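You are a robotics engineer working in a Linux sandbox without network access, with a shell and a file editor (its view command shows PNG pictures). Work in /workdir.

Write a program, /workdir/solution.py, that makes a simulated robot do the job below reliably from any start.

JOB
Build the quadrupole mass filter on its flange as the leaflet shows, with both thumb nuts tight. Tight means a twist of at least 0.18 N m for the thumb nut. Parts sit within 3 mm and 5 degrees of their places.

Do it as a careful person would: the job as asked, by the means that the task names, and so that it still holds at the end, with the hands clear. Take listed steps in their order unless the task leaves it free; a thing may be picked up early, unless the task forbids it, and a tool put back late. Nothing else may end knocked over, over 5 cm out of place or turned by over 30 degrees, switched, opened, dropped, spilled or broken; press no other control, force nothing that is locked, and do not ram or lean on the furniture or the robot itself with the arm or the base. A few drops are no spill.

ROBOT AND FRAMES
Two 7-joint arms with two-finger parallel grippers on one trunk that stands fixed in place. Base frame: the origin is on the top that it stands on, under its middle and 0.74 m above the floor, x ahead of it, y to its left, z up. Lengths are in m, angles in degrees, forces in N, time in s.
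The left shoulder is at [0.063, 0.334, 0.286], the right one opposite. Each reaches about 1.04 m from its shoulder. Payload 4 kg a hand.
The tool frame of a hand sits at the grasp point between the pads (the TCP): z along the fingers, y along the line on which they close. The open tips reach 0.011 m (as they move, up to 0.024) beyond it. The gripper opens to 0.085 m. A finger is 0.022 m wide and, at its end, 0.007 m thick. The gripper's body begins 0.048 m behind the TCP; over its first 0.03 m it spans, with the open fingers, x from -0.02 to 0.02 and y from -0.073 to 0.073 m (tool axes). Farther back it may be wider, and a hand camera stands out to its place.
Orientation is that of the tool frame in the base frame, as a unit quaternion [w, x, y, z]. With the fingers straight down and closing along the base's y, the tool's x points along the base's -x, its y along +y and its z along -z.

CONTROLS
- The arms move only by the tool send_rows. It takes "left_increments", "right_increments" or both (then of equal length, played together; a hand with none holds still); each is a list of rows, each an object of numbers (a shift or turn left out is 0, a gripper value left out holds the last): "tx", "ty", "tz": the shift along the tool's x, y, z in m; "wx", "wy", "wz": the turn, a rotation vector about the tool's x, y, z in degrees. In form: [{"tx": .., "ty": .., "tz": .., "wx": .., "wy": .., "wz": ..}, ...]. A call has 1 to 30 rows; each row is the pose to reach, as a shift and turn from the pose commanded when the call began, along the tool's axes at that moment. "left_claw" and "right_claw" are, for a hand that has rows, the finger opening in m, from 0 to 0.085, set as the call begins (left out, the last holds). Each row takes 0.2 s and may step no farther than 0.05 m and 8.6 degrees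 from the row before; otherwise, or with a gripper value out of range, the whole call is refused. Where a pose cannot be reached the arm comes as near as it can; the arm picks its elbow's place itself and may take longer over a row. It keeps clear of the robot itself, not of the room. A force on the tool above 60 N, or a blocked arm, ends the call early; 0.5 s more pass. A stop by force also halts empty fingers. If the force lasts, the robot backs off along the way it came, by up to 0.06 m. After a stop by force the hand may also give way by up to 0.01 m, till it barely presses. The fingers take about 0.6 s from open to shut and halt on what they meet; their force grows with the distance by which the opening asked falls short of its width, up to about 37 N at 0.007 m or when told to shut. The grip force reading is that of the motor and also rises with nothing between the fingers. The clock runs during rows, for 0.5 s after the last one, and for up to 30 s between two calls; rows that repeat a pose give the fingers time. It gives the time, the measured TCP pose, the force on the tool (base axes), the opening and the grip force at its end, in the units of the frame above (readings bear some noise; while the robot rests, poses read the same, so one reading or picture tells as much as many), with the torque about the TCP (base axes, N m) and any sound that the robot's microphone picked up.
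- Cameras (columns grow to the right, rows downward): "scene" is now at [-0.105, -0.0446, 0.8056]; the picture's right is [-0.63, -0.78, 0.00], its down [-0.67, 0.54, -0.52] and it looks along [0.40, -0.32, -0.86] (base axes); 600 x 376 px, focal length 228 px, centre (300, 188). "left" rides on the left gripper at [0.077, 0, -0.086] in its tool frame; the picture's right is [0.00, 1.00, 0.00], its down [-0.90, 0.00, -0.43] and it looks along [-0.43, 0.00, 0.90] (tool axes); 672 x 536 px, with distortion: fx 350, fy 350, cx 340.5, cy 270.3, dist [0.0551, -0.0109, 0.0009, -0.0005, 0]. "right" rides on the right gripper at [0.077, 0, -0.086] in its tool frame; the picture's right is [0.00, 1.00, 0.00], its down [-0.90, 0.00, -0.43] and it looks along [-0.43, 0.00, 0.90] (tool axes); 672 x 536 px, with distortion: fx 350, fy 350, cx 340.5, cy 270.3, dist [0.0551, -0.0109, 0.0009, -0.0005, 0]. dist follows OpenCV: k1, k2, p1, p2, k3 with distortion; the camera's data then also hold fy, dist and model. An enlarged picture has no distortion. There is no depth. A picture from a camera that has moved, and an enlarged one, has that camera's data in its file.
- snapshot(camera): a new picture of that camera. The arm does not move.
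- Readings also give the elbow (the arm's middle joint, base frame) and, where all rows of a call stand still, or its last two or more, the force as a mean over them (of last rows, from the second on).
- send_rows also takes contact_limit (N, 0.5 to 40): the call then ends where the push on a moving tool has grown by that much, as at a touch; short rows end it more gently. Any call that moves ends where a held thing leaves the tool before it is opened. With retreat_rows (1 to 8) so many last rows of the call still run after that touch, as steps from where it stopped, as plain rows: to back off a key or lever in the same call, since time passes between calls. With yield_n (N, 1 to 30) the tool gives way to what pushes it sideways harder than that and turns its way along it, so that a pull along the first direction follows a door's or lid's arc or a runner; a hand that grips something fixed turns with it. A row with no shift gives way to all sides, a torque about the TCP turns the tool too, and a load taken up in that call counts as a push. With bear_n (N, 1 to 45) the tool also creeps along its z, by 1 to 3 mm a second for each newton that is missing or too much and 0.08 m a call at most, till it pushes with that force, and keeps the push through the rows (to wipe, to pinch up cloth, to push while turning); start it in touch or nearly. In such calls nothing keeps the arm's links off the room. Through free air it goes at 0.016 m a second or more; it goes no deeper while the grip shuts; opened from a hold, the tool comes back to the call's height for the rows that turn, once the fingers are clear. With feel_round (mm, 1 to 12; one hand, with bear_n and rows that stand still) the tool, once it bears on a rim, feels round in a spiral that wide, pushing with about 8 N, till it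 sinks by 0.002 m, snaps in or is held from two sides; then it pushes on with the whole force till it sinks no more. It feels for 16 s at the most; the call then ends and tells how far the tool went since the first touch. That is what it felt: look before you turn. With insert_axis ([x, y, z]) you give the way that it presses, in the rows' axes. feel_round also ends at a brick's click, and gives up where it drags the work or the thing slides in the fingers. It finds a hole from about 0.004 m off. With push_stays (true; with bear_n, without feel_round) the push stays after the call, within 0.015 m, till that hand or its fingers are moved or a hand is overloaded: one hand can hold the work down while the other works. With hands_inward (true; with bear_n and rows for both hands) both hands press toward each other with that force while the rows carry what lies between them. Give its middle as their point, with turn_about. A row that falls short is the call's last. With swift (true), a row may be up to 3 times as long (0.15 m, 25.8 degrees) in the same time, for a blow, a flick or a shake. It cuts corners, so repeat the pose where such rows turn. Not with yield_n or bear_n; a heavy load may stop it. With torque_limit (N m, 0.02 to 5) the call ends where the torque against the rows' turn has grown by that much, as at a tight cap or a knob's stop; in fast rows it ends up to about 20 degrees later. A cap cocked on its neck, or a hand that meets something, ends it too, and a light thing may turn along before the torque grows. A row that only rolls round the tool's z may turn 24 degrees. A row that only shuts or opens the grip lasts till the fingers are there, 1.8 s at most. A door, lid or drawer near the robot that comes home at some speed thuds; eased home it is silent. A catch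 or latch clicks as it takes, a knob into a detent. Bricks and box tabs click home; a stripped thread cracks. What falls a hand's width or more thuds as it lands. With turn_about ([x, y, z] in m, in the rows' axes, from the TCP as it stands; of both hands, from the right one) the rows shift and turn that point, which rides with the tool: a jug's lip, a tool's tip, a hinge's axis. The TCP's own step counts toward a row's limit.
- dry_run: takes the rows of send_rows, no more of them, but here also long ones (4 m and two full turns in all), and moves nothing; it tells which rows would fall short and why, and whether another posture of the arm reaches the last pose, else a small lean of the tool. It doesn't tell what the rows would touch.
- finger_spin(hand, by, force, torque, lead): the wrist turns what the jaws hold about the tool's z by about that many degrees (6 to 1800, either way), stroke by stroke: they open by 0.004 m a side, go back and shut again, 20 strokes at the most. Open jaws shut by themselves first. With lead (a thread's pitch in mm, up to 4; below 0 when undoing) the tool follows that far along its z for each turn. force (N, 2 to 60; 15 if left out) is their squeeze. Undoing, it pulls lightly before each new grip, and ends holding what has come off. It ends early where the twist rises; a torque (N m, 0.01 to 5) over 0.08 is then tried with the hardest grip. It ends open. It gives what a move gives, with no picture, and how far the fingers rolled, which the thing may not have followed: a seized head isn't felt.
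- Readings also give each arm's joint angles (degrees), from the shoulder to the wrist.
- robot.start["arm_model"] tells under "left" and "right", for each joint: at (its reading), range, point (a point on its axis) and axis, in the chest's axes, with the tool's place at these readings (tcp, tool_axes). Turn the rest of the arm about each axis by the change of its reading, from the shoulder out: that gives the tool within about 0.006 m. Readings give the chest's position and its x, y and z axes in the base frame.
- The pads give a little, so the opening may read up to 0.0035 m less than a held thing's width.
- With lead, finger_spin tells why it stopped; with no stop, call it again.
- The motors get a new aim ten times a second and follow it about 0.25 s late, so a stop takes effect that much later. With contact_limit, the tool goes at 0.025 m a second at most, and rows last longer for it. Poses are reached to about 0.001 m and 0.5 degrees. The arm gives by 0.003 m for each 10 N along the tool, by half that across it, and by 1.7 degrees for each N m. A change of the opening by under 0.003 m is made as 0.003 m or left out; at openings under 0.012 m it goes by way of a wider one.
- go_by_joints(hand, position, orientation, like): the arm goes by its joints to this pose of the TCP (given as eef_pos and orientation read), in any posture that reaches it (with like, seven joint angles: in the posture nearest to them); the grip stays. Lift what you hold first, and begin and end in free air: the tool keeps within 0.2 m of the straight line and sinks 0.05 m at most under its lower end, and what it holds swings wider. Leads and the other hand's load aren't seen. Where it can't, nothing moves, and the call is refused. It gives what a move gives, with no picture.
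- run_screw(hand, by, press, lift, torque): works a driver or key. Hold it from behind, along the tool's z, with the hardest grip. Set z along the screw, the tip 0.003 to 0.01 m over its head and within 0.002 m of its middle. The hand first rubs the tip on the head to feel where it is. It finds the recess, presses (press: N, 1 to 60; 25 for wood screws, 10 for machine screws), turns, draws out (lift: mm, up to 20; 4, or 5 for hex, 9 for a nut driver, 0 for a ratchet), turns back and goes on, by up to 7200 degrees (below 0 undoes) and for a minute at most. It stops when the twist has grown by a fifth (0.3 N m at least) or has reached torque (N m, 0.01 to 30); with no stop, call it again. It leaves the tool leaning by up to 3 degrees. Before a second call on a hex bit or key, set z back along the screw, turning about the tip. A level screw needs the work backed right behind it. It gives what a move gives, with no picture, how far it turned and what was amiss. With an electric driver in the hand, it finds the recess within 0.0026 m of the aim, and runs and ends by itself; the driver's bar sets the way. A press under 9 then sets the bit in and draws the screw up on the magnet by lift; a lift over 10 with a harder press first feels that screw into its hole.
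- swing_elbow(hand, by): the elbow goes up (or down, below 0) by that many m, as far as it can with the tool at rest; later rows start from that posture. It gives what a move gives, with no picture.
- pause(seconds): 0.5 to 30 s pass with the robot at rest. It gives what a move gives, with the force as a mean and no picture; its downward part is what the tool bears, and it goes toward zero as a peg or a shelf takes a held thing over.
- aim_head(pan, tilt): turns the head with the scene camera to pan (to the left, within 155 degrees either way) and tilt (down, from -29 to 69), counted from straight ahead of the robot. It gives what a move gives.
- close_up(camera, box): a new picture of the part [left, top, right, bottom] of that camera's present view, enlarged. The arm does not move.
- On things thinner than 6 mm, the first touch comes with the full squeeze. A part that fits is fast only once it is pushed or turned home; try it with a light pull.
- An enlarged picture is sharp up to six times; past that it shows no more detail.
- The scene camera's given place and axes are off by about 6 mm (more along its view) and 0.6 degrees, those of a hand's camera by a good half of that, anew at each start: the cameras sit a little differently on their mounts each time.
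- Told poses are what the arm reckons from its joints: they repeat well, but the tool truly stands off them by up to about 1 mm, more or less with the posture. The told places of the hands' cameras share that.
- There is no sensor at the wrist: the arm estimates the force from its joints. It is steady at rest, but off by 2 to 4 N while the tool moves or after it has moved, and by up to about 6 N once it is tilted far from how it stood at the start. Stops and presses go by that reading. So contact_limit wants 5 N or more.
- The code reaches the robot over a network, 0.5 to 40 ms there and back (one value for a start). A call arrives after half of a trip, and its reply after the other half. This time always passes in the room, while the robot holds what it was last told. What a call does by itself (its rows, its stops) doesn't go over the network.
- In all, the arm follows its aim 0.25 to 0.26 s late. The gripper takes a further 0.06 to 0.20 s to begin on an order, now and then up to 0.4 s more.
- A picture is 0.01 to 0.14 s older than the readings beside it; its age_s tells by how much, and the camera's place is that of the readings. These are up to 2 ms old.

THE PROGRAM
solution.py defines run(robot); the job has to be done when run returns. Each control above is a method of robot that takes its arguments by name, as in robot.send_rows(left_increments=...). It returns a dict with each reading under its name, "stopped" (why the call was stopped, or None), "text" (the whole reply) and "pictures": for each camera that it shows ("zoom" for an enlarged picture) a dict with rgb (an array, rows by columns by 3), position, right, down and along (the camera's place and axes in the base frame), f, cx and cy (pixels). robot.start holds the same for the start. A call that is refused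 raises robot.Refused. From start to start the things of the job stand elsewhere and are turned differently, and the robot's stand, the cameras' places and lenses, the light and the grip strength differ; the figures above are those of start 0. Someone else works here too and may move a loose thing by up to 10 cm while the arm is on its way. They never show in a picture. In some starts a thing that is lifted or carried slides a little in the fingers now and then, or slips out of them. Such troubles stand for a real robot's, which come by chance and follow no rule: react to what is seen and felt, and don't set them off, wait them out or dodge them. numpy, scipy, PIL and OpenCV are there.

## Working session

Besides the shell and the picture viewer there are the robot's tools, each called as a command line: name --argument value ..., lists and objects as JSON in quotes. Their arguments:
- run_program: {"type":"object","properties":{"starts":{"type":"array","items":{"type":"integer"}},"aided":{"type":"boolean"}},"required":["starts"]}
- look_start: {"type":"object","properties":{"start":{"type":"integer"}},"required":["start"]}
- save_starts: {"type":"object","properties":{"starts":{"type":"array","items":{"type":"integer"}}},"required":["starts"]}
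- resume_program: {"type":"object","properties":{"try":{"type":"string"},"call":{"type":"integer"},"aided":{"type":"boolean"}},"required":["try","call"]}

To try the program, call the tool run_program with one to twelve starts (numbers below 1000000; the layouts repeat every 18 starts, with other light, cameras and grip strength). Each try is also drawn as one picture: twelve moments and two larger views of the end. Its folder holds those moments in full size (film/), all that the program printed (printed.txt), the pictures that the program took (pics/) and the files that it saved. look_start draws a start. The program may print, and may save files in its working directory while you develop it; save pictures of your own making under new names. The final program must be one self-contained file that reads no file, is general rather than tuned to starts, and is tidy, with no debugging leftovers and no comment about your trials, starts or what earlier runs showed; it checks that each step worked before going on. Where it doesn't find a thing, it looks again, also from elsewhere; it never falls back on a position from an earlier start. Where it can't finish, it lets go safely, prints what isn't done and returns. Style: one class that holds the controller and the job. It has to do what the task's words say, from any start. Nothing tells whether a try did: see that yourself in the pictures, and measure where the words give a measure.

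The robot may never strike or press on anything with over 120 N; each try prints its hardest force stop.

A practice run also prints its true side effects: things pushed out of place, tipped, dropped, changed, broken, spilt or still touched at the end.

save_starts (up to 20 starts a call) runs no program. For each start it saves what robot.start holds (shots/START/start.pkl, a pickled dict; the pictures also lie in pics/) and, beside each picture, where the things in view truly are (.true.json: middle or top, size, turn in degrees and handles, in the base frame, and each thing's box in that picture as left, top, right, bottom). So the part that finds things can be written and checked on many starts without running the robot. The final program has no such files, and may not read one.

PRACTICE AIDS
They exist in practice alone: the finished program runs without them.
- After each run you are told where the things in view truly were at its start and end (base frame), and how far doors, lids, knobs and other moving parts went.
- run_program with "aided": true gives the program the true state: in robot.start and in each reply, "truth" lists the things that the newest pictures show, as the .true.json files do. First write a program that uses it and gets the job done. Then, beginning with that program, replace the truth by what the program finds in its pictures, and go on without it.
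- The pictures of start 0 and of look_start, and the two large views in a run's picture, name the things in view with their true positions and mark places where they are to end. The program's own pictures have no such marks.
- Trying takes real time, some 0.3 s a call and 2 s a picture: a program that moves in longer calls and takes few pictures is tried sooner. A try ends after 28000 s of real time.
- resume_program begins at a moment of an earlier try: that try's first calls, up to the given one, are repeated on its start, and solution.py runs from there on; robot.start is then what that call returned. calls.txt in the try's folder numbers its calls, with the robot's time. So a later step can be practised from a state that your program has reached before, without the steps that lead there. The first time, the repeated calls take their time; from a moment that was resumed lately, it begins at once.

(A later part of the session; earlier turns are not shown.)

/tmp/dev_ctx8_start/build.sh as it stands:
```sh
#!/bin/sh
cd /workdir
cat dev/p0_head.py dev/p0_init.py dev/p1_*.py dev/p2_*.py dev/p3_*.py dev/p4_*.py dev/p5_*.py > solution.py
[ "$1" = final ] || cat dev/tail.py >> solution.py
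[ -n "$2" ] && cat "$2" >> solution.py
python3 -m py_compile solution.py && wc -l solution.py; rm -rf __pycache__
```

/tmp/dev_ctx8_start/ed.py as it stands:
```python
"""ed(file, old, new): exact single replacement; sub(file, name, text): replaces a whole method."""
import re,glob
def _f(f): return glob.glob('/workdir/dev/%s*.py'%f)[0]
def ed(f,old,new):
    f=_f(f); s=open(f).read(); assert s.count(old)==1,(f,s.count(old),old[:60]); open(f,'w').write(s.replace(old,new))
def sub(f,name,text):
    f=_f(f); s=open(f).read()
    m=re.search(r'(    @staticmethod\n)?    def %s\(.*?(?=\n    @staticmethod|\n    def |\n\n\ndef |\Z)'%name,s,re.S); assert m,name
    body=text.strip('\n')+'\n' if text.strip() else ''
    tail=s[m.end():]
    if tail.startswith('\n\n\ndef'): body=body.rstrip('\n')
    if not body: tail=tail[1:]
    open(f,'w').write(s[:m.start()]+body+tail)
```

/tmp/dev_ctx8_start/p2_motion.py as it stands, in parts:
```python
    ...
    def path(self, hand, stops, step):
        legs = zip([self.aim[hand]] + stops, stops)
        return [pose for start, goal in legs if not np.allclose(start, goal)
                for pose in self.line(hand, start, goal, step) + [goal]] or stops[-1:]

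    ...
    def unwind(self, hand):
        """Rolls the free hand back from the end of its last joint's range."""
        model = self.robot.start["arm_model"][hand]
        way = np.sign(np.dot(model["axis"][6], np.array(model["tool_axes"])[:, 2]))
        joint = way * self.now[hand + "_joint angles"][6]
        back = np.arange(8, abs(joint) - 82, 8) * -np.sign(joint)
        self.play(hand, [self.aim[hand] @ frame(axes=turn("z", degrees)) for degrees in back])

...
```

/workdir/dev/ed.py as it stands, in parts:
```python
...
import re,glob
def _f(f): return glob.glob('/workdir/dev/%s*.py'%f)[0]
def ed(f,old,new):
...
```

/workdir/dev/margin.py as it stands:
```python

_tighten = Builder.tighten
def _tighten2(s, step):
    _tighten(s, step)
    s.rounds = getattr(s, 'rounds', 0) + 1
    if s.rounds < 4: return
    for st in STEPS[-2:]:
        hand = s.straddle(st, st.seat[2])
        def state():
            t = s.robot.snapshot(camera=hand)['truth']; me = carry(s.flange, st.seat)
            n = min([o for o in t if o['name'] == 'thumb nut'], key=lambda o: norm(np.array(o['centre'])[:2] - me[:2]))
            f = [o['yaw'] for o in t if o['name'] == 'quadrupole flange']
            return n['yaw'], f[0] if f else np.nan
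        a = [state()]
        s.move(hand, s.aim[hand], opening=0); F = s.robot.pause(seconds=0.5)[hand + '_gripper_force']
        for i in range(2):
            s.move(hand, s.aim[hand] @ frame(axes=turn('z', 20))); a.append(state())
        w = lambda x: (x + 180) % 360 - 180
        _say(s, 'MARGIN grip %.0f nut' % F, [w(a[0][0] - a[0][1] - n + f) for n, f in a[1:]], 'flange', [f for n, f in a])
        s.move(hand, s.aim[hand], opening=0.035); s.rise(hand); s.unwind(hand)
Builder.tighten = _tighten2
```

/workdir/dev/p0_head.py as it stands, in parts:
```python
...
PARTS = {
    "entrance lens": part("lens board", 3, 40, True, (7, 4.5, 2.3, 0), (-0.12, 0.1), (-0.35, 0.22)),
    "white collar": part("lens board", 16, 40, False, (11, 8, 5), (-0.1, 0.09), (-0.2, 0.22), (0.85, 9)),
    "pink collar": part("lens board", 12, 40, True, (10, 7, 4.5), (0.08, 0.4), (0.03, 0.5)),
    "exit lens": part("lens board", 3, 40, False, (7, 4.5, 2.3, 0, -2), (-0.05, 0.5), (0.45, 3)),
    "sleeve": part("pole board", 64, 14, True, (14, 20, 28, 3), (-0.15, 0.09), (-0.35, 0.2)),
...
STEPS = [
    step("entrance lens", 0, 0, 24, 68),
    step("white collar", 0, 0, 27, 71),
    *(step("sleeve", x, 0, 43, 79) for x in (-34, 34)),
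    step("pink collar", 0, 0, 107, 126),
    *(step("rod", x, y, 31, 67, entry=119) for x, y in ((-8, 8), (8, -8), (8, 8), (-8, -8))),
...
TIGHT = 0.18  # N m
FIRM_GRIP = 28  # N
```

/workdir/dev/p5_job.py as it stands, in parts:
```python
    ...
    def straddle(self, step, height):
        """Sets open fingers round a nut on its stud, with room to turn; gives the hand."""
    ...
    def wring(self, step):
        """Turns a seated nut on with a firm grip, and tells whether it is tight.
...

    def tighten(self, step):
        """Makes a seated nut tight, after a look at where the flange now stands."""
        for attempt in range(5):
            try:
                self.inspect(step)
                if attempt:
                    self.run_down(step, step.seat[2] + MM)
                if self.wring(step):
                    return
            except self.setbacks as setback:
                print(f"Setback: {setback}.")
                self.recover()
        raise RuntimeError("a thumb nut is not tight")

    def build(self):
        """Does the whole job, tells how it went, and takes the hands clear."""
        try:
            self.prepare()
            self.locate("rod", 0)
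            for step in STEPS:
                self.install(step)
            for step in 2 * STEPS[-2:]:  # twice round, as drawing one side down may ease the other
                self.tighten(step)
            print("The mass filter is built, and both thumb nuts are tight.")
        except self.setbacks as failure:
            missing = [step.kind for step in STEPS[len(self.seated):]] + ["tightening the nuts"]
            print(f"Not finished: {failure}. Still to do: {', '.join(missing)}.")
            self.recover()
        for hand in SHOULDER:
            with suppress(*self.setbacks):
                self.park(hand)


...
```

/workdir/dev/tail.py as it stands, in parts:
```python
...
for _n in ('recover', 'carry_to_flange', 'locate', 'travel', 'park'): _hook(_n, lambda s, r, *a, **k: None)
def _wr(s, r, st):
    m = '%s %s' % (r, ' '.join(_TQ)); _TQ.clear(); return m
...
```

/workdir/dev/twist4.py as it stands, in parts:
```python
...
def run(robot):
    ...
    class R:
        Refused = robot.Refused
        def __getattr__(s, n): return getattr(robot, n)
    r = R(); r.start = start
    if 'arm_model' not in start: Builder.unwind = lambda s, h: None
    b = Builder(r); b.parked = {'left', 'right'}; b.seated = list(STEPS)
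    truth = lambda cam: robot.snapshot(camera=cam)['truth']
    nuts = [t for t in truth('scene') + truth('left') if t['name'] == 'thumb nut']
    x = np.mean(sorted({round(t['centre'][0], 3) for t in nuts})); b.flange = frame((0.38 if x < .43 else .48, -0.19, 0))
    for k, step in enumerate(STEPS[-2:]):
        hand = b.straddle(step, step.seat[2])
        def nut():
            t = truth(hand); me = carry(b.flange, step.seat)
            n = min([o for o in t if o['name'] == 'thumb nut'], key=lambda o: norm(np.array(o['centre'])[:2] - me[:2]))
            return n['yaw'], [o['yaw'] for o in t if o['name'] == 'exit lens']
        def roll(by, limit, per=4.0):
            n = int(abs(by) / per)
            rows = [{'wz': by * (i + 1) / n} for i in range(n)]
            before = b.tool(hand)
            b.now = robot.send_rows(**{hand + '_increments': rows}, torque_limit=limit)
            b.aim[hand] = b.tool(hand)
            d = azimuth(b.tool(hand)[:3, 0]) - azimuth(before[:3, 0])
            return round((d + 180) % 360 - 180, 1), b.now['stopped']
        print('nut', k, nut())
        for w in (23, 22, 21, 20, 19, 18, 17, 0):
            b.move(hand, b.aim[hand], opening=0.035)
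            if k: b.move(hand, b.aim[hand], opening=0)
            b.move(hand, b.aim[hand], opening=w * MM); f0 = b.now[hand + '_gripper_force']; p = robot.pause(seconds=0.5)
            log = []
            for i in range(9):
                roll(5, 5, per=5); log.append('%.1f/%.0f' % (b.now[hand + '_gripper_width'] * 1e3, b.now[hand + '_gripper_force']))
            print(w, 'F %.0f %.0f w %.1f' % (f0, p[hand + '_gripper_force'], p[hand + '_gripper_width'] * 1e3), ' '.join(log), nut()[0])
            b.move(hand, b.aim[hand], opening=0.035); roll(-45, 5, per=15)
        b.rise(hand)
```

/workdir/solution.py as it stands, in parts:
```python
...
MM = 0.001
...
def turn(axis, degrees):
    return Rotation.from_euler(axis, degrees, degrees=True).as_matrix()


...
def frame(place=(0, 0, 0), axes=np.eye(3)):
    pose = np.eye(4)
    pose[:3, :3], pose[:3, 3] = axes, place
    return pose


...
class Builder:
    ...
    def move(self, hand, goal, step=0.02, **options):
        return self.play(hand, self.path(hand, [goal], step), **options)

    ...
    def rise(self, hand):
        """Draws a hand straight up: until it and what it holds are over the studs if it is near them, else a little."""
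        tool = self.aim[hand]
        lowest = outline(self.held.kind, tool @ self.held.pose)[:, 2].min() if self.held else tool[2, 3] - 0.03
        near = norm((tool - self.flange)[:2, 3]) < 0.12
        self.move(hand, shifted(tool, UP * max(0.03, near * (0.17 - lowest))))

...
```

```bash
cd /workdir && for s in 1077 216 223; do echo == $s; awk '$1+0>500 || $0 ~ /^1[0-9][0-9][0-9]\./' runs/058_start$s/dev.txt | grep -E "measure_flange|wring|run_down|feel_home" | sed -E 's/.*measure_flange True (\[[^]]*\] y[-0-9.]*).*/\1/; s/.*(wring|run_down|feel_home).*/\1/' | tr -s ' ' | tr '\n' ' '; echo; done; tail -1 runs/058_start1077/calls.txt
python3 - <<'EOF'
s=open('dev/twist2.py').read()
head=s[:s.index("        print('nut', k, nut())")]
body='''        print('nut', k, nut())
        for w in (20, 19, 18.5, 18, 17.5, 17, 16):
            b.move(hand, b.aim[hand], opening=0.035)
            b.move(hand, b.aim[hand], opening=w * MM); p = robot.pause(seconds=0.5)
            log = []
            for i in range(9):
                roll(5, 5, per=5); log.append('%.1f/%.0f' % (b.now[hand + '_gripper_width'] * 1e3, b.now[hand + '_gripper_force']))
            print(w, 'F %.0f' % (p[hand + '_gripper_force']), ' '.join(log), nut())
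            b.move(hand, b.aim[hand], opening=0.035); roll(-45, 5, per=15)
        b.rise(hand)
'''
head=head.replace("b.flange = frame((0.38 if x < .43 else .48, -0.19, 0))","b.flange = frame((0.3795, -0.1905, 0), turn('z', -3.5))")
open('dev/twist4.py','w').write(head+body)
EOF
cat /tmp/final_v2.py dev/twist4.py > solution.py
```

```text
== 1077
[ 380. -188.6 -0.1] y-0.0 feel_home [ 380.3 -188. -0.1] y0.3 [ 378.8 -188.2 0.4] y0.3 [ 379.1 -188.4 0.3] y0.2 run_down [ 378.9 -188.3 0.5] y0.3 [ 379.1 -187.9 0.5] y0.4 [ 379.1 -188.5 0.4] y0.5 run_down [ 379.7 -188.5 0.4] y0.3 [ 379.6 -188.6 0.4] y0.3 wring [ 378.6 -189.4 0.4] y-2.0 wring [ 378.6 -189.5 0.4] y-2.1 wring [ 378.3 -190.2 0.3] y-3.5 wring 
== 216
[ 380.4 -190.4 0.2] y0.0 feel_home [ 380.9 -190.2 0.2] y0.1 [ 379.8 -188.8 0.2] y-0.1 [ 380. -188.7 0.3] y-0.0 run_down [ 379.8 -188.9 0.3] y-0.0 [ 380.1 -188.8 0.3] y-0.1 [ 380. -188.7 0.2] y-0.0 run_down [ 380.3 -188.8 0.3] y-0.1 [ 380.4 -188.9 0.3] y-0.1 wring [ 380.2 -189. 0.3] y-0.9 wring [ 380. -189.1 0.3] y-1.0 wring [ 379.7 -189.2 0.3] y-1.0 wring 
== 223
[ 380. -190.3 -0.1] y-0.0 feel_home [ 380. -190.4 -0.1] y-0.1 [ 379.7 -189.4 0.3] y-0.1 [ 379.3 -189. 0.3] y-0.3 run_down [ 379. -189.1 0.3] y-0.1 [ 378.7 -188.9 0.4] y-0.0 [ 378.8 -188.7 0.3] y0.0 run_down [ 379.2 -189. 0.2] y-0.2 [ 379. -189.1 0.2] y-0.2 wring [ 378.5 -189.3 0.2] y-1.3 wring [ 378.5 -189.4 0.2] y-2.1 wring [ 378.1 -189.7 0.3] y-2.1 wring 
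612 1113.8 s send_rows
```

resume_program --try "058_start1077" --call 612 --aided true

```text
start 1077: the program ran to its end; ended at 1291 s after 225 calls; force stops 0; side effects: none; picture: runs/059_start1077/film.png
truly, at the start (base frame, m): entrance lens middle [0.049, -0.217, 0.018], turned -8.0 degrees; white pole collar middle [0.168, -0.233, 0.024], turned -8.0 degrees; pink pole collar middle [0.166, -0.174, 0.022], turned 172.0 degrees; exit lens middle [0.059, -0.141, 0.02], turned -8.0 degrees; pole rod middle [0.582, -0.136, 0.058], turned 3.0 degrees; pole rod middle [0.626, -0.133, 0.058], turned 3.0 degrees; pole rod middle [0.67, -0.131, 0.058], turned 3.0 degrees; pole rod middle [0.714, -0.129, 0.058], turned 3.0 degrees; long sleeve middle [0.585, -0.192, 0.04], turned 3.0 degrees; short spacer middle [0.647, -0.257, 0.016], turned 120.0 degrees; long sleeve middle [0.717, -0.185, 0.04], turned 3.0 degrees; short spacer middle [0.633, -0.205, 0.016], turned 96.0 degrees; thumb nut middle [0.578, -0.23, 0.016], turned -126.0 degrees; thumb nut middle [0.694, -0.238, 0.016], turned 3.0 degrees; quadrupole leaflet middle [0.73, 0.024, 0.133], turned -1.0 degrees; pole board middle [0.651, -0.188, 0.019], turned 3.0 degrees
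truly, at the end (base frame, m): entrance lens middle [0.379, -0.19, 0.025], turned -3.0 degrees; white pole collar middle [0.379, -0.191, 0.035], turned -3.0 degrees; pink pole collar middle [0.379, -0.191, 0.113], turned 176.0 degrees; exit lens middle [0.38, -0.191, 0.137], turned -3.0 degrees; pole rod middle [0.387, -0.183, 0.081], turned -14.0 degrees; pole rod middle [0.386, -0.199, 0.081], turned 11.0 degrees; pole rod middle [0.371, -0.182, 0.081], turned -7.0 degrees; pole rod middle [0.37, -0.198, 0.081], turned -15.0 degrees; long sleeve middle [0.345, -0.189, 0.075], turned -12.0 degrees; short spacer middle [0.345, -0.189, 0.126], turned 118.0 degrees; long sleeve middle [0.413, -0.193, 0.075], turned -27.0 degrees; short spacer middle [0.413, -0.193, 0.126], turned -174.0 degrees; thumb nut middle [0.345, -0.188, 0.144], turned 168.0 degrees; thumb nut middle [0.413, -0.193, 0.144], turned -78.0 degrees; quadrupole flange middle [0.379, -0.191, 0.077], turned -4.0 degrees; pole board middle [0.651, -0.188, 0.019], turned 3.0 degrees
nut 0 (173.0, [-3.0])
20 F 20 24.5/19 24.5/20 24.8/22 25.3/23 25.3/23 25.3/23 24.8/22 24.5/20 24.5/19 (173.0, [-3.0])
19 F 26 24.5/24 24.5/25 24.8/26 25.3/27 25.3/28 25.3/28 24.8/26 24.5/24 24.5/24 (172.0, [-3.0])
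18.5 F 25 24.5/24 24.5/24 24.8/26 25.3/27 25.3/28 25.3/27 24.8/25 24.5/24 24.5/24 (172.0, [-3.0])
18 F 26 24.5/24 24.5/25 24.8/26 25.3/27 25.3/27 25.3/27 24.8/26 24.5/25 24.5/24 (171.0, [-3.0])
17.5 F 34 24.5/32 24.5/32 24.8/33 25.3/34 25.3/36 25.3/35 25.3/34 24.8/32 24.0/32 (170.0, [-3.0])
17 F 38 24.5/36 24.5/36 24.8/37 25.3/38 25.3/39 25.3/39 25.3/38 24.8/37 24.0/35 (169.0, [-3.0])
16 F 42 24.8/41 24.0/40 24.5/41 25.3/42 25.3/42 25.3/42 25.3/43 24.8/42 24.5/40 (168.0, [-3.0])
nut 1 (-73.0, [-3.0])
20 F 20 24.0/19 24.8/20 25.3/22 25.3/22 25.3/22 25.3/23 24.8/21 24.5/19 24.5/20 (-74.0, [-3.0])
19 F 26 24.0/24 24.5/25 24.8/26 25.3/27 25.3/28 25.3/27 24.8/26 24.5/24 24.5/24 (-74.0, [-3.0])
18.5 F 26 24.5/24 24.5/24 24.8/26 25.3/28 25.3/28 25.3/27 24.8/26 24.5/25 24.5/25 (-75.0, [-3.0])
18 F 26 24.5/25 24.5/25 24.8/26 25.3/27 25.3/28 25.3/27 24.8/26 24.5/25 24.5/24 (-75.0, [-3.0])
17.5 F 34 24.5/32 24.5/32 24.8/33 25.3/35 25.3/35 25.3/36 25.3/34 24.5/33 24.0/32 (-76.0, [-3.0])
17 F 38 24.5/36 24.5/36 24.8/37 25.3/38 25.3/40 25.3/39 25.3/38 24.8/37 24.0/36 (-77.0, [-3.0])
16 F 42 24.5/41 24.0/40 24.8/40 25.3/42 25.3/43 25.3/42 25.3/43 24.8/41 24.5/40 (-78.0, [-3.0])
```

```bash
cd /workdir && cp /tmp/final_v2.py solution.py
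```

```text
(no output)
```

```bash
cd /workdir && sed -i 's/^FIRM_GRIP = 28  # N$/SNUG_GRIP = 18.5 * MM  # the opening that holds a nut with a middling force/' dev/p0_head.py && python3 - <<'EOF'
import sys; sys.path.insert(0,'/workdir/dev')
from ed import ed, sub
sub('p5','wring','''    def wring(self, step, opening):
        """Turns a seated nut on as far as a grip of that opening can, and tells whether it is tight.

        It is once the wrist feels the twist asked for and the nut stands still, so that its corners prise the
        fingers open.
        """
        hand = self.straddle(step, step.seat[2])
        self.move(hand, self.aim[hand], opening=opening)
        self.now = self.robot.pause(seconds=0.5)
        twists, widths, tight = [self.now[hand + "_wrist_torque"][2]], [self.now[hand + "_gripper_width"]], False
        while not tight and len(twists) < 22 and self.move(hand, self.aim[hand] @ frame(axes=turn("z", 5))):
            twists.append(self.now[hand + "_wrist_torque"][2])
            widths.append(self.now[hand + "_gripper_width"])
            tight = widths[-1] > min(widths) + 0.6 * MM and np.ptp(twists) > TIGHT
        self.move(hand, self.aim[hand], opening=PARTS["nut"].width + 10 * MM)
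        self.rise(hand)
        self.unwind(hand)
        return tight
''')
ed('p5','def tighten(self, step):','def tighten(self, step, opening):')
ed('p5','if self.wring(step):','if self.wring(step, opening if attempt < 2 else 0):')
ed('p5','''            for step in 2 * STEPS[-2:]:  # twice round, as drawing one side down may ease the other
                self.tighten(step)''','''            for opening in (SNUG_GRIP, 0):  # both nuts snug first, then both with the hardest grip
                for step in STEPS[-2:]:
                    self.tighten(step, opening)''')
s=open('/workdir/dev/tail.py').read().replace("def _wr(s, r, st):","def _wr(s, r, st, *a):"); open('/workdir/dev/tail.py','w').write(s)
m=open('/workdir/dev/margin.py').read().replace("def _tighten2(s, step):\n    _tighten(s, step)","def _tighten2(s, step, o):\n    _tighten(s, step, o)"); open('/workdir/dev/margin.py','w').write(m)
EOF
grep -n -A3 "^TIGHT" dev/p0_head.py; sed -n '/def tighten/,$p' dev/p5_job.py | head -34; rm -rf runs/05[89]*/pics; dev/build.sh dev dev/margin.py
```

```text
287:TIGHT = 0.18  # N m
288-SNUG_GRIP = 18.5 * MM  # the opening that holds a nut with a middling force
    def tighten(self, step, opening):
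        """Makes a seated nut tight, after a look at where the flange now stands."""
        for attempt in range(5):
            try:
                self.inspect(step)
                if attempt:
                    self.run_down(step, step.seat[2] + MM)
                if self.wring(step, opening if attempt < 2 else 0):
                    return
            except self.setbacks as setback:
                print(f"Setback: {setback}.")
                self.recover()
        raise RuntimeError("a thumb nut is not tight")

    def build(self):
        """Does the whole job, tells how it went, and takes the hands clear."""
        try:
            self.prepare()
            self.locate("rod", 0)
            for step in STEPS:
                self.install(step)
            for opening in (SNUG_GRIP, 0):  # both nuts snug first, then both with the hardest grip
                for step in STEPS[-2:]:
                    self.tighten(step, opening)
            print("The mass filter is built, and both thumb nuts are tight.")
        except self.setbacks as failure:
            missing = [step.kind for step in STEPS[len(self.seated):]] + ["tightening the nuts"]
            print(f"Not finished: {failure}. Still to do: {', '.join(missing)}.")
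            self.recover()
        for hand in SHOULDER:
            with suppress(*self.setbacks):
                self.park(hand)


1749 solution.py
```

run_program --starts '[1077,214,216,220,223,212]' --aided true

```text
start 1077: the program ran to its end; ended at 1139 s after 624 calls; force stops 0; side effects: none; picture: runs/060_start1077/film.png
truly, at the start (base frame, m): entrance lens middle [0.049, -0.217, 0.018], turned -8.0 degrees; white pole collar middle [0.168, -0.233, 0.024], turned -8.0 degrees; pink pole collar middle [0.166, -0.174, 0.022], turned 172.0 degrees; exit lens middle [0.059, -0.141, 0.02], turned -8.0 degrees; pole rod middle [0.582, -0.136, 0.058], turned 3.0 degrees; pole rod middle [0.626, -0.133, 0.058], turned 3.0 degrees; pole rod middle [0.67, -0.131, 0.058], turned 3.0 degrees; pole rod middle [0.714, -0.129, 0.058], turned 3.0 degrees; long sleeve middle [0.585, -0.192, 0.04], turned 3.0 degrees; short spacer middle [0.647, -0.257, 0.016], turned 120.0 degrees; long sleeve middle [0.717, -0.185, 0.04], turned 3.0 degrees; short spacer middle [0.633, -0.205, 0.016], turned 96.0 degrees; thumb nut middle [0.578, -0.23, 0.016], turned -126.0 degrees; thumb nut middle [0.694, -0.238, 0.016], turned 3.0 degrees; quadrupole leaflet middle [0.73, 0.024, 0.133], turned -1.0 degrees; pole board middle [0.651, -0.188, 0.019], turned 3.0 degrees
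truly, at the end (base frame, m): entrance lens middle [0.378, -0.191, 0.025], turned -4.0 degrees; white pole collar middle [0.378, -0.191, 0.035], turned -4.0 degrees; pink pole collar middle [0.378, -0.191, 0.113], turned 177.0 degrees; exit lens middle [0.378, -0.191, 0.137], turned -5.0 degrees; pole rod middle [0.386, -0.183, 0.081], turned -12.0 degrees; pole rod middle [0.37, -0.183, 0.081], turned 15.0 degrees; pole rod middle [0.386, -0.2, 0.081], turned 8.0 degrees; pole rod middle [0.369, -0.199, 0.081], turned -14.0 degrees; long sleeve middle [0.344, -0.189, 0.075], turned -13.0 degrees; short spacer middle [0.344, -0.189, 0.126], turned 117.0 degrees; long sleeve middle [0.412, -0.194, 0.075], turned -29.0 degrees; short spacer middle [0.412, -0.193, 0.126], turned -172.0 degrees; thumb nut middle [0.345, -0.189, 0.144], turned 174.0 degrees; thumb nut middle [0.412, -0.193, 0.144], turned -74.0 degrees; blue lab t-shirt middle [0.267, 0.042, 0.044], its own corners (two of the hem, then the upper outer ends) [[0.276, -0.052, 0.004], [0.248, 0.052, 0.002], [0.396, -0.038, 0.012], [0.208, -0.027, 0.001]], the middle of its top edge [0.3, 0.153, 0.004], 12% lying open
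Setback: the nut slipped out of the fingers.
The mass filter is built, and both thumb nuts are tight.

start 214: the program ran to its end; ended at 1142 s after 629 calls; force stops 0; side effects: none; picture: runs/060_start214/film.png
truly, at the start (base frame, m): entrance lens middle [0.045, -0.209, 0.018], turned 4.0 degrees; white pole collar middle [0.165, -0.2, 0.024], turned 4.0 degrees; pink pole collar middle [0.159, -0.124, 0.022], turned 4.0 degrees; exit lens middle [0.039, -0.134, 0.02], turned 4.0 degrees; pole rod middle [0.584, -0.137, 0.058], turned 1.0 degrees; pole rod middle [0.628, -0.136, 0.058], turned 1.0 degrees; pole rod middle [0.672, -0.136, 0.058], turned 1.0 degrees; pole rod middle [0.716, -0.135, 0.058], turned 1.0 degrees; long sleeve middle [0.585, -0.193, 0.04], turned 1.0 degrees; short spacer middle [0.655, -0.251, 0.016], turned 149.0 degrees; long sleeve middle [0.717, -0.191, 0.04], turned 1.0 degrees; short spacer middle [0.691, -0.22, 0.016], turned -64.0 degrees; thumb nut middle [0.606, -0.248, 0.016], turned -35.0 degrees; blue lab t-shirt middle [0.267, 0.042, 0.044], its own corners (two of the hem, then the upper outer ends) [[0.276, -0.052, 0.004], [0.248, 0.052, 0.002], [0.396, -0.038, 0.012], [0.208, -0.027, 0.001]], the middle of its top edge [0.3, 0.153, 0.004], 12% lying open; quadrupole flange middle [0.38, -0.19, 0.077], turned 0.0 degrees; quadrupole leaflet middle [0.665, 0.055, 0.133], turned -15.0 degrees
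truly, at the end (base frame, m): entrance lens middle [0.379, -0.19, 0.025], turned -3.0 degrees; white pole collar middle [0.38, -0.19, 0.035], turned -2.0 degrees; pink pole collar middle [0.38, -0.19, 0.113], turned -2.0 degrees; exit lens middle [0.38, -0.191, 0.137], turned 178.0 degrees; pole rod middle [0.388, -0.183, 0.081], turned -11.0 degrees; pole rod middle [0.387, -0.198, 0.081], turned 12.0 degrees; pole rod middle [0.372, -0.182, 0.081], turned -4.0 degrees; pole rod middle [0.371, -0.198, 0.081], turned -14.0 degrees; long sleeve middle [0.345, -0.189, 0.075], turned -13.0 degrees; short spacer middle [0.414, -0.192, 0.126], turned 151.0 degrees; long sleeve middle [0.414, -0.192, 0.075], turned -28.0 degrees; short spacer middle [0.346, -0.189, 0.126], turned -82.0 degrees; thumb nut middle [0.414, -0.192, 0.144], turned -82.0 degrees; thumb nut middle [0.346, -0.189, 0.144], turned -66.0 degrees; blue lab t-shirt middle [0.267, 0.042, 0.044], its own corners (two of the hem, then the upper outer ends) [[0.276, -0.052, 0.004], [0.248, 0.052, 0.002], [0.396, -0.038, 0.012], [0.208, -0.027, 0.001]], the middle of its top edge [0.3, 0.153, 0.004], 12% lying open
Setback: the white collar slipped out of the fingers.
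Setback: the exit lens slipped out of the fingers.
The mass filter is built, and both thumb nuts are tight.

start 216: the program ran to its end; ended at 1087 s after 580 calls; force stops 0; side effects: none; picture: runs/060_start216/film.png
truly, at the start (base frame, m): entrance lens middle [0.038, -0.2, 0.018], turned -4.0 degrees; white pole collar middle [0.159, -0.225, 0.024], turned -174.0 degrees; pink pole collar middle [0.163, -0.133, 0.022], turned -4.0 degrees; exit lens middle [0.043, -0.124, 0.02], turned -4.0 degrees; pole rod middle [0.601, -0.121, 0.058], turned -12.0 degrees; pole rod middle [0.644, -0.131, 0.058], turned -12.0 degrees; pole rod middle [0.687, -0.14, 0.058], turned -12.0 degrees; pole rod middle [0.73, -0.149, 0.058], turned -12.0 degrees; long sleeve middle [0.589, -0.176, 0.04], turned -12.0 degrees; short spacer middle [0.65, -0.18, 0.016], turned 15.0 degrees; long sleeve middle [0.718, -0.204, 0.04], turned -12.0 degrees; short spacer middle [0.619, -0.225, 0.016], turned -159.0 degrees; thumb nut middle [0.584, -0.21, 0.016], turned 80.0 degrees; thumb nut middle [0.674, -0.229, 0.016], turned -6.0 degrees; blue lab t-shirt middle [0.267, 0.042, 0.044], its own corners (two of the hem, then the upper outer ends) [[0.276, -0.052, 0.004], [0.248, 0.052, 0.002], [0.396, -0.039, 0.012], [0.208, -0.027, 0.001]], the middle of its top edge [0.3, 0.152, 0.004], 12% lying open; quadrupole flange middle [0.38, -0.19, 0.077], turned 0.0 degrees
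truly, at the end (base frame, m): entrance lens middle [0.38, -0.19, 0.025], turned 0.0 degrees; white pole collar middle [0.38, -0.19, 0.035], turned 180.0 degrees; pink pole collar middle [0.38, -0.19, 0.113], turned 0.0 degrees; exit lens middle [0.38, -0.19, 0.137], turned -1.0 degrees; pole rod middle [0.388, -0.182, 0.081], turned -34.0 degrees; pole rod middle [0.372, -0.182, 0.081], turned -2.0 degrees; pole rod middle [0.389, -0.198, 0.081], turned -13.0 degrees; pole rod middle [0.372, -0.198, 0.081], turned -37.0 degrees; long sleeve middle [0.346, -0.19, 0.075], turned -8.0 degrees; short spacer middle [0.414, -0.191, 0.126], turned -22.0 degrees; long sleeve middle [0.414, -0.19, 0.075], turned -9.0 degrees; short spacer middle [0.346, -0.19, 0.126], turned -137.0 degrees; thumb nut middle [0.346, -0.19, 0.144], turned 0.0 degrees; thumb nut middle [0.414, -0.19, 0.144], turned -101.0 degrees; blue lab t-shirt middle [0.267, 0.042, 0.044], its own corners (two of the hem, then the upper outer ends) [[0.276, -0.052, 0.004], [0.248, 0.052, 0.002], [0.396, -0.039, 0.012], [0.208, -0.027, 0.001]], the middle of its top edge [0.3, 0.152, 0.004], 12% lying open; quadrupole leaflet middle [0.637, 0.151, 0.133], turned -13.0 degrees
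The mass filter is built, and both thumb nuts are tight.

start 220: the program ran to its end; ended at 1182 s after 650 calls; force stops 0; side effects: none; picture: runs/060_start220/film.png
truly, at the start (base frame, m): entrance lens middle [0.047, -0.225, 0.018], turned 2.0 degrees; white pole collar middle [0.167, -0.222, 0.024], turned 2.0 degrees; pink pole collar middle [0.165, -0.146, 0.022], turned 2.0 degrees; exit lens middle [0.045, -0.149, 0.02], turned 2.0 degrees; pole rod middle [0.597, -0.125, 0.058], turned -8.0 degrees; pole rod middle [0.64, -0.131, 0.058], turned -8.0 degrees; pole rod middle [0.684, -0.137, 0.058], turned -8.0 degrees; pole rod middle [0.727, -0.143, 0.058], turned -8.0 degrees; long sleeve middle [0.589, -0.18, 0.04], turned -8.0 degrees; short spacer middle [0.648, -0.162, 0.016], turned 80.0 degrees; long sleeve middle [0.72, -0.199, 0.04], turned -8.0 degrees; short spacer middle [0.647, -0.217, 0.016], turned 101.0 degrees; thumb nut middle [0.591, -0.22, 0.016], turned 32.0 degrees; thumb nut middle [0.688, -0.247, 0.016], turned -8.0 degrees; quadrupole leaflet middle [0.678, 0.034, 0.133], turned 1.0 degrees; blue lab t-shirt middle [0.267, 0.042, 0.044], its own corners (two of the hem, then the upper outer ends) [[0.276, -0.052, 0.004], [0.248, 0.052, 0.002], [0.396, -0.039, 0.012], [0.208, -0.027, 0.001]], the middle of its top edge [0.3, 0.152, 0.004], 12% lying open
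truly, at the end (base frame, m): entrance lens middle [0.381, -0.19, 0.025], turned 0.0 degrees; white pole collar middle [0.381, -0.19, 0.035], turned 0.0 degrees; pink pole collar middle [0.381, -0.19, 0.113], turned 0.0 degrees; exit lens middle [0.38, -0.19, 0.137], turned 180.0 degrees; pole rod middle [0.389, -0.198, 0.081], turned 6.0 degrees; pole rod middle [0.389, -0.182, 0.081], turned -35.0 degrees; pole rod middle [0.373, -0.182, 0.081], turned 7.0 degrees; pole rod middle [0.373, -0.198, 0.081], turned -36.0 degrees; long sleeve middle [0.346, -0.189, 0.075], turned -6.0 degrees; short spacer middle [0.414, -0.19, 0.126], turned 15.0 degrees; long sleeve middle [0.415, -0.19, 0.075], turned -8.0 degrees; short spacer middle [0.346, -0.19, 0.126], turned 127.0 degrees; thumb nut middle [0.346, -0.19, 0.144], turned 22.0 degrees; thumb nut middle [0.414, -0.19, 0.144], turned -48.0 degrees; blue lab t-shirt middle [0.267, 0.042, 0.044], its own corners (two of the hem, then the upper outer ends) [[0.276, -0.052, 0.004], [0.248, 0.052, 0.002], [0.396, -0.039, 0.012], [0.208, -0.027, 0.001]], the middle of its top edge [0.3, 0.152, 0.004], 12% lying open
The mass filter is built, and both thumb nuts are tight.

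start 223: the program ran to its end; ended at 1102 s after 595 calls; force stops 0; side effects: none; picture: runs/060_start223/film.png
truly, at the start (base frame, m): entrance lens middle [0.053, -0.231, 0.018], turned 9.0 degrees; white pole collar middle [0.185, -0.221, 0.022], turned 91.0 degrees; pink pole collar middle [0.159, -0.137, 0.022], turned 9.0 degrees; exit lens middle [0.041, -0.156, 0.02], turned 9.0 degrees; pole rod middle [0.585, -0.155, 0.058], turned 10.0 degrees; pole rod middle [0.628, -0.148, 0.058], turned 10.0 degrees; pole rod middle [0.672, -0.14, 0.058], turned 10.0 degrees; pole rod middle [0.715, -0.132, 0.058], turned 10.0 degrees; long sleeve middle [0.595, -0.21, 0.04], turned 10.0 degrees; short spacer middle [0.638, -0.203, 0.016], turned 10.0 degrees; long sleeve middle [0.725, -0.187, 0.04], turned 10.0 degrees; short spacer middle [0.691, -0.21, 0.016], turned 9.0 degrees; thumb nut middle [0.607, -0.254, 0.016], turned -45.0 degrees; thumb nut middle [0.691, -0.248, 0.016], turned -141.0 degrees; quadrupole leaflet middle [0.632, 0.149, 0.133], turned 11.0 degrees; pole board middle [0.66, -0.199, 0.019], turned 10.0 degrees
truly, at the end (base frame, m): entrance lens middle [0.376, -0.193, 0.025], turned 173.0 degrees; white pole collar middle [0.376, -0.192, 0.035], turned 173.0 degrees; pink pole collar middle [0.377, -0.192, 0.113], turned -7.0 degrees; exit lens middle [0.376, -0.192, 0.137], turned 173.0 degrees; pole rod middle [0.385, -0.186, 0.081], turned -20.0 degrees; pole rod middle [0.384, -0.201, 0.081], turned 1.0 degrees; pole rod middle [0.37, -0.183, 0.081], turned 14.0 degrees; pole rod middle [0.368, -0.199, 0.081], turned -18.0 degrees; long sleeve middle [0.343, -0.187, 0.075], turned 60.0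 degrees; short spacer middle [0.343, -0.188, 0.126], turned 5.0 degrees; long sleeve middle [0.41, -0.197, 0.075], turned 46.0 degrees; short spacer middle [0.411, -0.197, 0.126], turned 78.0 degrees; thumb nut middle [0.343, -0.188, 0.144], turned -106.0 degrees; thumb nut middle [0.411, -0.196, 0.144], turned 144.0 degrees; blue lab t-shirt middle [0.267, 0.042, 0.044], its own corners (two of the hem, then the upper outer ends) [[0.276, -0.052, 0.004], [0.248, 0.052, 0.002], [0.396, -0.039, 0.012], [0.208, -0.027, 0.001]], the middle of its top edge [0.3, 0.152, 0.004], 12% lying open; quadrupole leaflet middle [0.632, 0.149, 0.133], turned 11.0 degrees
The mass filter is built, and both thumb nuts are tight.

start 212: the program ran to its end; ended at 1136 s after 648 calls; force stops 0; side effects: none; picture: runs/060_start212/film.png
truly, at the start (base frame, m): entrance lens middle [0.054, -0.21, 0.018], turned -7.0 degrees; white pole collar middle [0.189, -0.239, 0.024], turned 42.0 degrees; pink pole collar middle [0.161, -0.123, 0.021], turned -86.0 degrees; exit lens middle [0.063, -0.135, 0.02], turned -7.0 degrees; pole rod middle [0.58, -0.127, 0.058], turned -2.0 degrees; pole rod middle [0.624, -0.128, 0.058], turned -2.0 degrees; pole rod middle [0.668, -0.129, 0.058], turned -2.0 degrees; pole rod middle [0.712, -0.131, 0.058], turned -2.0 degrees; long sleeve middle [0.578, -0.183, 0.04], turned -2.0 degrees; short spacer middle [0.622, -0.165, 0.016], turned 44.0 degrees; long sleeve middle [0.71, -0.187, 0.04], turned -2.0 degrees; short spacer middle [0.591, -0.155, 0.016], turned -78.0 degrees; thumb nut middle [0.622, -0.223, 0.016], turned -61.0 degrees; blue lab t-shirt middle [0.267, 0.042, 0.044], its own corners (two of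 the hem, then the upper outer ends) [[0.276, -0.052, 0.004], [0.248, 0.052, 0.002], [0.396, -0.038, 0.012], [0.208, -0.027, 0.001]], the middle of its top edge [0.3, 0.153, 0.004], 12% lying open; quadrupole flange middle [0.38, -0.19, 0.077], turned 0.0 degrees; quadrupole leaflet middle [0.638, 0.095, 0.133], turned -5.0 degrees
truly, at the end (base frame, m): entrance lens middle [0.38, -0.19, 0.025], turned 0.0 degrees; white pole collar middle [0.38, -0.191, 0.035], turned 180.0 degrees; pink pole collar middle [0.38, -0.19, 0.113], turned -180.0 degrees; exit lens middle [0.381, -0.19, 0.137], turned 0.0 degrees; pole rod middle [0.388, -0.199, 0.081], turned 14.0 degrees; pole rod middle [0.388, -0.182, 0.081], turned -34.0 degrees; pole rod middle [0.372, -0.182, 0.081], turned -4.0 degrees; pole rod middle [0.372, -0.198, 0.081], turned -34.0 degrees; long sleeve middle [0.346, -0.19, 0.075], turned 12.0 degrees; short spacer middle [0.346, -0.19, 0.126], turned -30.0 degrees; long sleeve middle [0.414, -0.191, 0.075], turned -20.0 degrees; short spacer middle [0.414, -0.19, 0.126], turned -154.0 degrees; thumb nut middle [0.414, -0.19, 0.144], turned -94.0 degrees; thumb nut middle [0.346, -0.19, 0.144], turned 24.0 degrees; blue lab t-shirt middle [0.267, 0.042, 0.044], its own corners (two of the hem, then the upper outer ends) [[0.276, -0.052, 0.004], [0.248, 0.052, 0.002], [0.396, -0.038, 0.012], [0.208, -0.027, 0.001]], the middle of its top edge [0.3, 0.153, 0.004], 12% lying open
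Setback: the pink collar slipped out of the fingers.
The mass filter is built, and both thumb nuts are tight.
```

```bash
cd /workdir && cp /tmp/final_v2.py solution.py && for d in runs/060_*; do echo == $d; grep "wring" $d/dev.txt | awk '{n=0; s=""; for(i=1;i<=NF;i++) if($i ~ /\//) {n++; split($i,a,"/"); last=a[3]}; printf "%s%d [%s]; ", ($0 ~ /True/ ? "" : "F"), n, last}'; echo; grep -h MARGIN $d/dev.txt | cut -c13-; done
```

```text
== runs/060_start1077
8 [24]; 7 [26]; 15 [42]; 12 [43]; 
MARGIN grip 43 nut [0.0, 1.0] flange [-1.0, -1.0, -1.0]
MARGIN grip 42 nut [1.0, 1.0] flange [-1.0, -4.0, -4.0]
== runs/060_start212
F23 [18]; 8 [20]; 8 [19]; 10 [22]; 10 [23]; 
MARGIN grip 23 nut [0.0, 1.0] flange [0.0, 0.0, 0.0]
MARGIN grip 23 nut [0.0, 0.0] flange [0.0, 0.0, 0.0]
== runs/060_start214
14 [24]; 10 [25]; 12 [43]; 15 [42]; 
MARGIN grip 42 nut [1.0, 1.0] flange [-2.0, -2.0, -2.0]
MARGIN grip 43 nut [1.0, 1.0] flange [-2.0, -2.0, -3.0]
== runs/060_start216
10 [22]; 6 [20]; 14 [37]; 11 [37]; 
MARGIN grip 37 nut [1.0, 1.0] flange [0.0, 0.0, 0.0]
MARGIN grip 36 nut [3.0, 3.0] flange [0.0, 0.0, 0.0]
== runs/060_start220
17 [21]; 9 [21]; 10 [22]; 9 [22]; 
MARGIN grip 21 nut [0.0, 1.0] flange [0.0, 0.0, 0.0]
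MARGIN grip 21 nut [0.0, 0.0] flange [0.0, 0.0, 0.0]
== runs/060_start223
9 [30]; 9 [33]; 13 [39]; 13 [40]; 
MARGIN grip 39 nut [1.0, 1.0] flange [-6.0, -7.0, -7.0]
MARGIN grip 39 nut [4.0, 4.0] flange [-7.0, -7.0, -7.0]
```

```bash
cd /workdir && for s in 223 214 1077; do echo == $s; grep -E "measure_flange|wring" runs/060_start$s/dev.txt | tail -8 | sed -E 's/.*measure_flange True (\[[^]]*\] y[-0-9.]*).*/\1/; s/.*wring //' | tr -s ' ' | cut -c1-260; done
```

```text
== 223
[ 379.3 -188.9 0.3] y0.2
True 0.10/24.3/29 0.08/24.3/30 0.21/24.0/29 0.11/24.3/29 0.24/24.3/29 0.28/24.3/30 0.43/24.3/29 0.38/24.3/29 0.55/24.9/30 (0.1s)
[ 379.3 -189. 0.3] y0.2
True -0.04/25.2/34 -0.03/25.2/35 0.03/24.9/33 0.08/24.0/32 0.27/24.3/32 0.23/24.3/31 0.56/24.3/32 0.42/24.3/32 0.50/24.9/33 (0.0s)
[ 379.1 -189.2 0.3] y-1.0
True 0.33/24.9/39 0.18/24.9/39 0.59/24.9/39 0.47/25.2/39 0.29/25.2/39 0.37/25.2/39 0.29/25.2/38 0.22/24.9/38 0.21/24.3/39 0.61/24.3/39 0.65/24.3/39 0.54/24.9/39 0.55/25.2/39 (0.1s)
[ 378. -189.8 0.3] y-2.5
True -0.10/24.9/39 -0.12/24.9/38 0.40/24.9/39 0.26/25.2/38 0.25/25.2/39 0.08/25.2/38 0.03/24.9/39 0.10/24.3/38 0.24/24.3/39 0.19/24.3/39 0.47/24.3/39 0.26/24.9/38 0.14/25.2/40 (0.1s)
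== 214
[ 379.9 -189.5 0.3] y-0.6
True 0.08/24.1/23 0.08/24.1/22 0.22/24.1/22 0.11/24.1/22 0.17/24.1/23 0.30/24.1/22 0.23/24.1/23 0.15/24.1/23 0.16/24.1/23 0.39/24.4/23 0.28/24.4/23 0.35/24.4/23 0.12/24.4/23 0.35/24.8/24 (0.1s)
[ 379.8 -189.5 0.3] y-0.6
True 0.06/25.1/25 0.06/25.1/26 0.15/25.1/26 0.00/25.1/25 -0.03/24.8/24 0.12/24.4/22 0.22/24.4/22 0.20/24.4/22 0.02/24.8/24 0.14/25.1/25 (0.1s)
[ 379.8 -189.6 0.3] y-0.7
True 0.02/25.1/43 0.16/25.1/43 0.21/25.1/43 0.22/24.8/43 -0.05/24.4/43 0.21/24.1/42 0.20/24.4/42 0.13/24.4/42 0.41/24.4/43 0.51/24.4/42 0.36/24.4/43 0.33/24.8/43 (0.1s)
[ 379.5 -189.7 0.2] y-1.4
True -0.13/24.8/43 0.06/24.8/43 0.45/24.8/43 0.36/24.8/43 0.20/24.8/43 0.66/25.1/43 0.26/25.1/43 -0.04/25.1/43 0.19/25.1/42 0.02/24.8/43 0.13/24.4/43 0.51/24.4/43 0.32/24.4/43 0.47/24.8/43 0.17/25.1/42 (0.1s)
== 1077
[ 378.8 -189.4 0.4] y0.1
True 0.04/24.8/25 0.00/24.8/25 -0.02/24.5/24 0.18/24.0/23 0.27/24.5/23 0.32/24.5/23 0.39/24.5/23 0.36/24.8/24 (0.0s)
[ 378.9 -189.3 0.4] y0.1
True 0.01/24.5/25 -0.01/24.5/25 0.18/24.0/24 0.36/24.5/24 0.30/24.5/24 0.41/24.5/25 0.39/24.8/26 (0.0s)
[ 379. -189.6 0.4] y0.0
True -0.14/25.3/43 0.09/25.3/43 0.24/25.3/42 0.35/25.3/43 0.50/25.3/43 0.53/25.3/43 0.43/25.3/43 -0.01/24.8/43 0.27/24.5/43 0.41/24.5/42 0.42/24.5/42 0.39/24.5/43 0.48/24.5/43 0.29/24.8/43 0.45/25.3/42 (0.1s)
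[ 378.8 -189.8 0.5] y-0.7
True -0.07/25.3/43 0.11/25.3/43 0.28/25.3/43 0.30/25.3/43 0.17/24.8/42 0.31/24.5/43 0.40/24.0/43 0.37/24.5/43 0.40/24.5/43 0.30/24.5/42 0.70/24.5/43 0.55/24.8/43 (0.1s)
```

```bash
cd /workdir && sed -i 's/^SNUG_GRIP = .*$/FIRM_GRIP = 26  # N/' dev/p0_head.py && python3 - <<'EOF'
import sys; sys.path.insert(0,'/workdir/dev')
from ed import ed, sub
sub('p5','wring','''    def clasp(self, hand):
        """Grips a nut firmly, but not so hard that turning it would drag the flange round."""
        width = PARTS["nut"].width
        for opening in (width - 6.5 * MM, width - 7.5 * MM, width - 8.5 * MM, 0):
            self.move(hand, self.aim[hand], opening=width + 5 * MM)  # the fingers make no small steps
            self.move(hand, self.aim[hand], opening=opening)
            self.now = self.robot.pause(seconds=0.5)
            if self.now[hand + "_gripper_force"] > FIRM_GRIP:
                return

    def wring(self, step):
        """Turns a seated nut on as far as a firm grip can, and tells whether it is tight.

        It is once the wrist feels the twist asked for and the nut stands still, so that its corners prise the
        fingers open.
        """
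        hand = self.straddle(step, step.seat[2])
        self.clasp(hand)
        twists, widths, tight = [self.now[hand + "_wrist_torque"][2]], [self.now[hand + "_gripper_width"]], False
        while not tight and len(twists) < 22 and self.move(hand, self.aim[hand] @ frame(axes=turn("z", 5))):
            twists.append(self.now[hand + "_wrist_torque"][2])
            widths.append(self.now[hand + "_gripper_width"])
            tight = widths[-1] > min(widths) + 0.6 * MM and np.ptp(twists) > TIGHT
        self.move(hand, self.aim[hand], opening=PARTS["nut"].width + 10 * MM)
        self.rise(hand)
        self.unwind(hand)
        return tight
''')
ed('p5','def tighten(self, step, opening):','def tighten(self, step):')
ed('p5','if self.wring(step, opening if attempt < 2 else 0):','if self.wring(step):')
ed('p5','''            for opening in (SNUG_GRIP, 0):  # both nuts snug first, then both with the hardest grip
                for step in STEPS[-2:]:
                    self.tighten(step, opening)''','''            for step in 2 * STEPS[-2:]:  # twice round, as drawing one side down may ease the other
                self.tighten(step)''')
m=open('/workdir/dev/margin.py').read().replace("def _tighten2(s, step, o):\n    _tighten(s, step, o)","def _tighten2(s, step):\n    _tighten(s, step)")
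m=m.replace("s.move(hand, s.aim[hand], opening=0); F = s.robot.pause(seconds=0.5)[hand + '_gripper_force']","s.clasp(hand); F = s.now[hand + '_gripper_force']")
open('/workdir/dev/margin.py','w').write(m)
EOF
rm -rf runs/060*/pics; dev/build.sh dev dev/margin.py
```

```text
1757 solution.py
```

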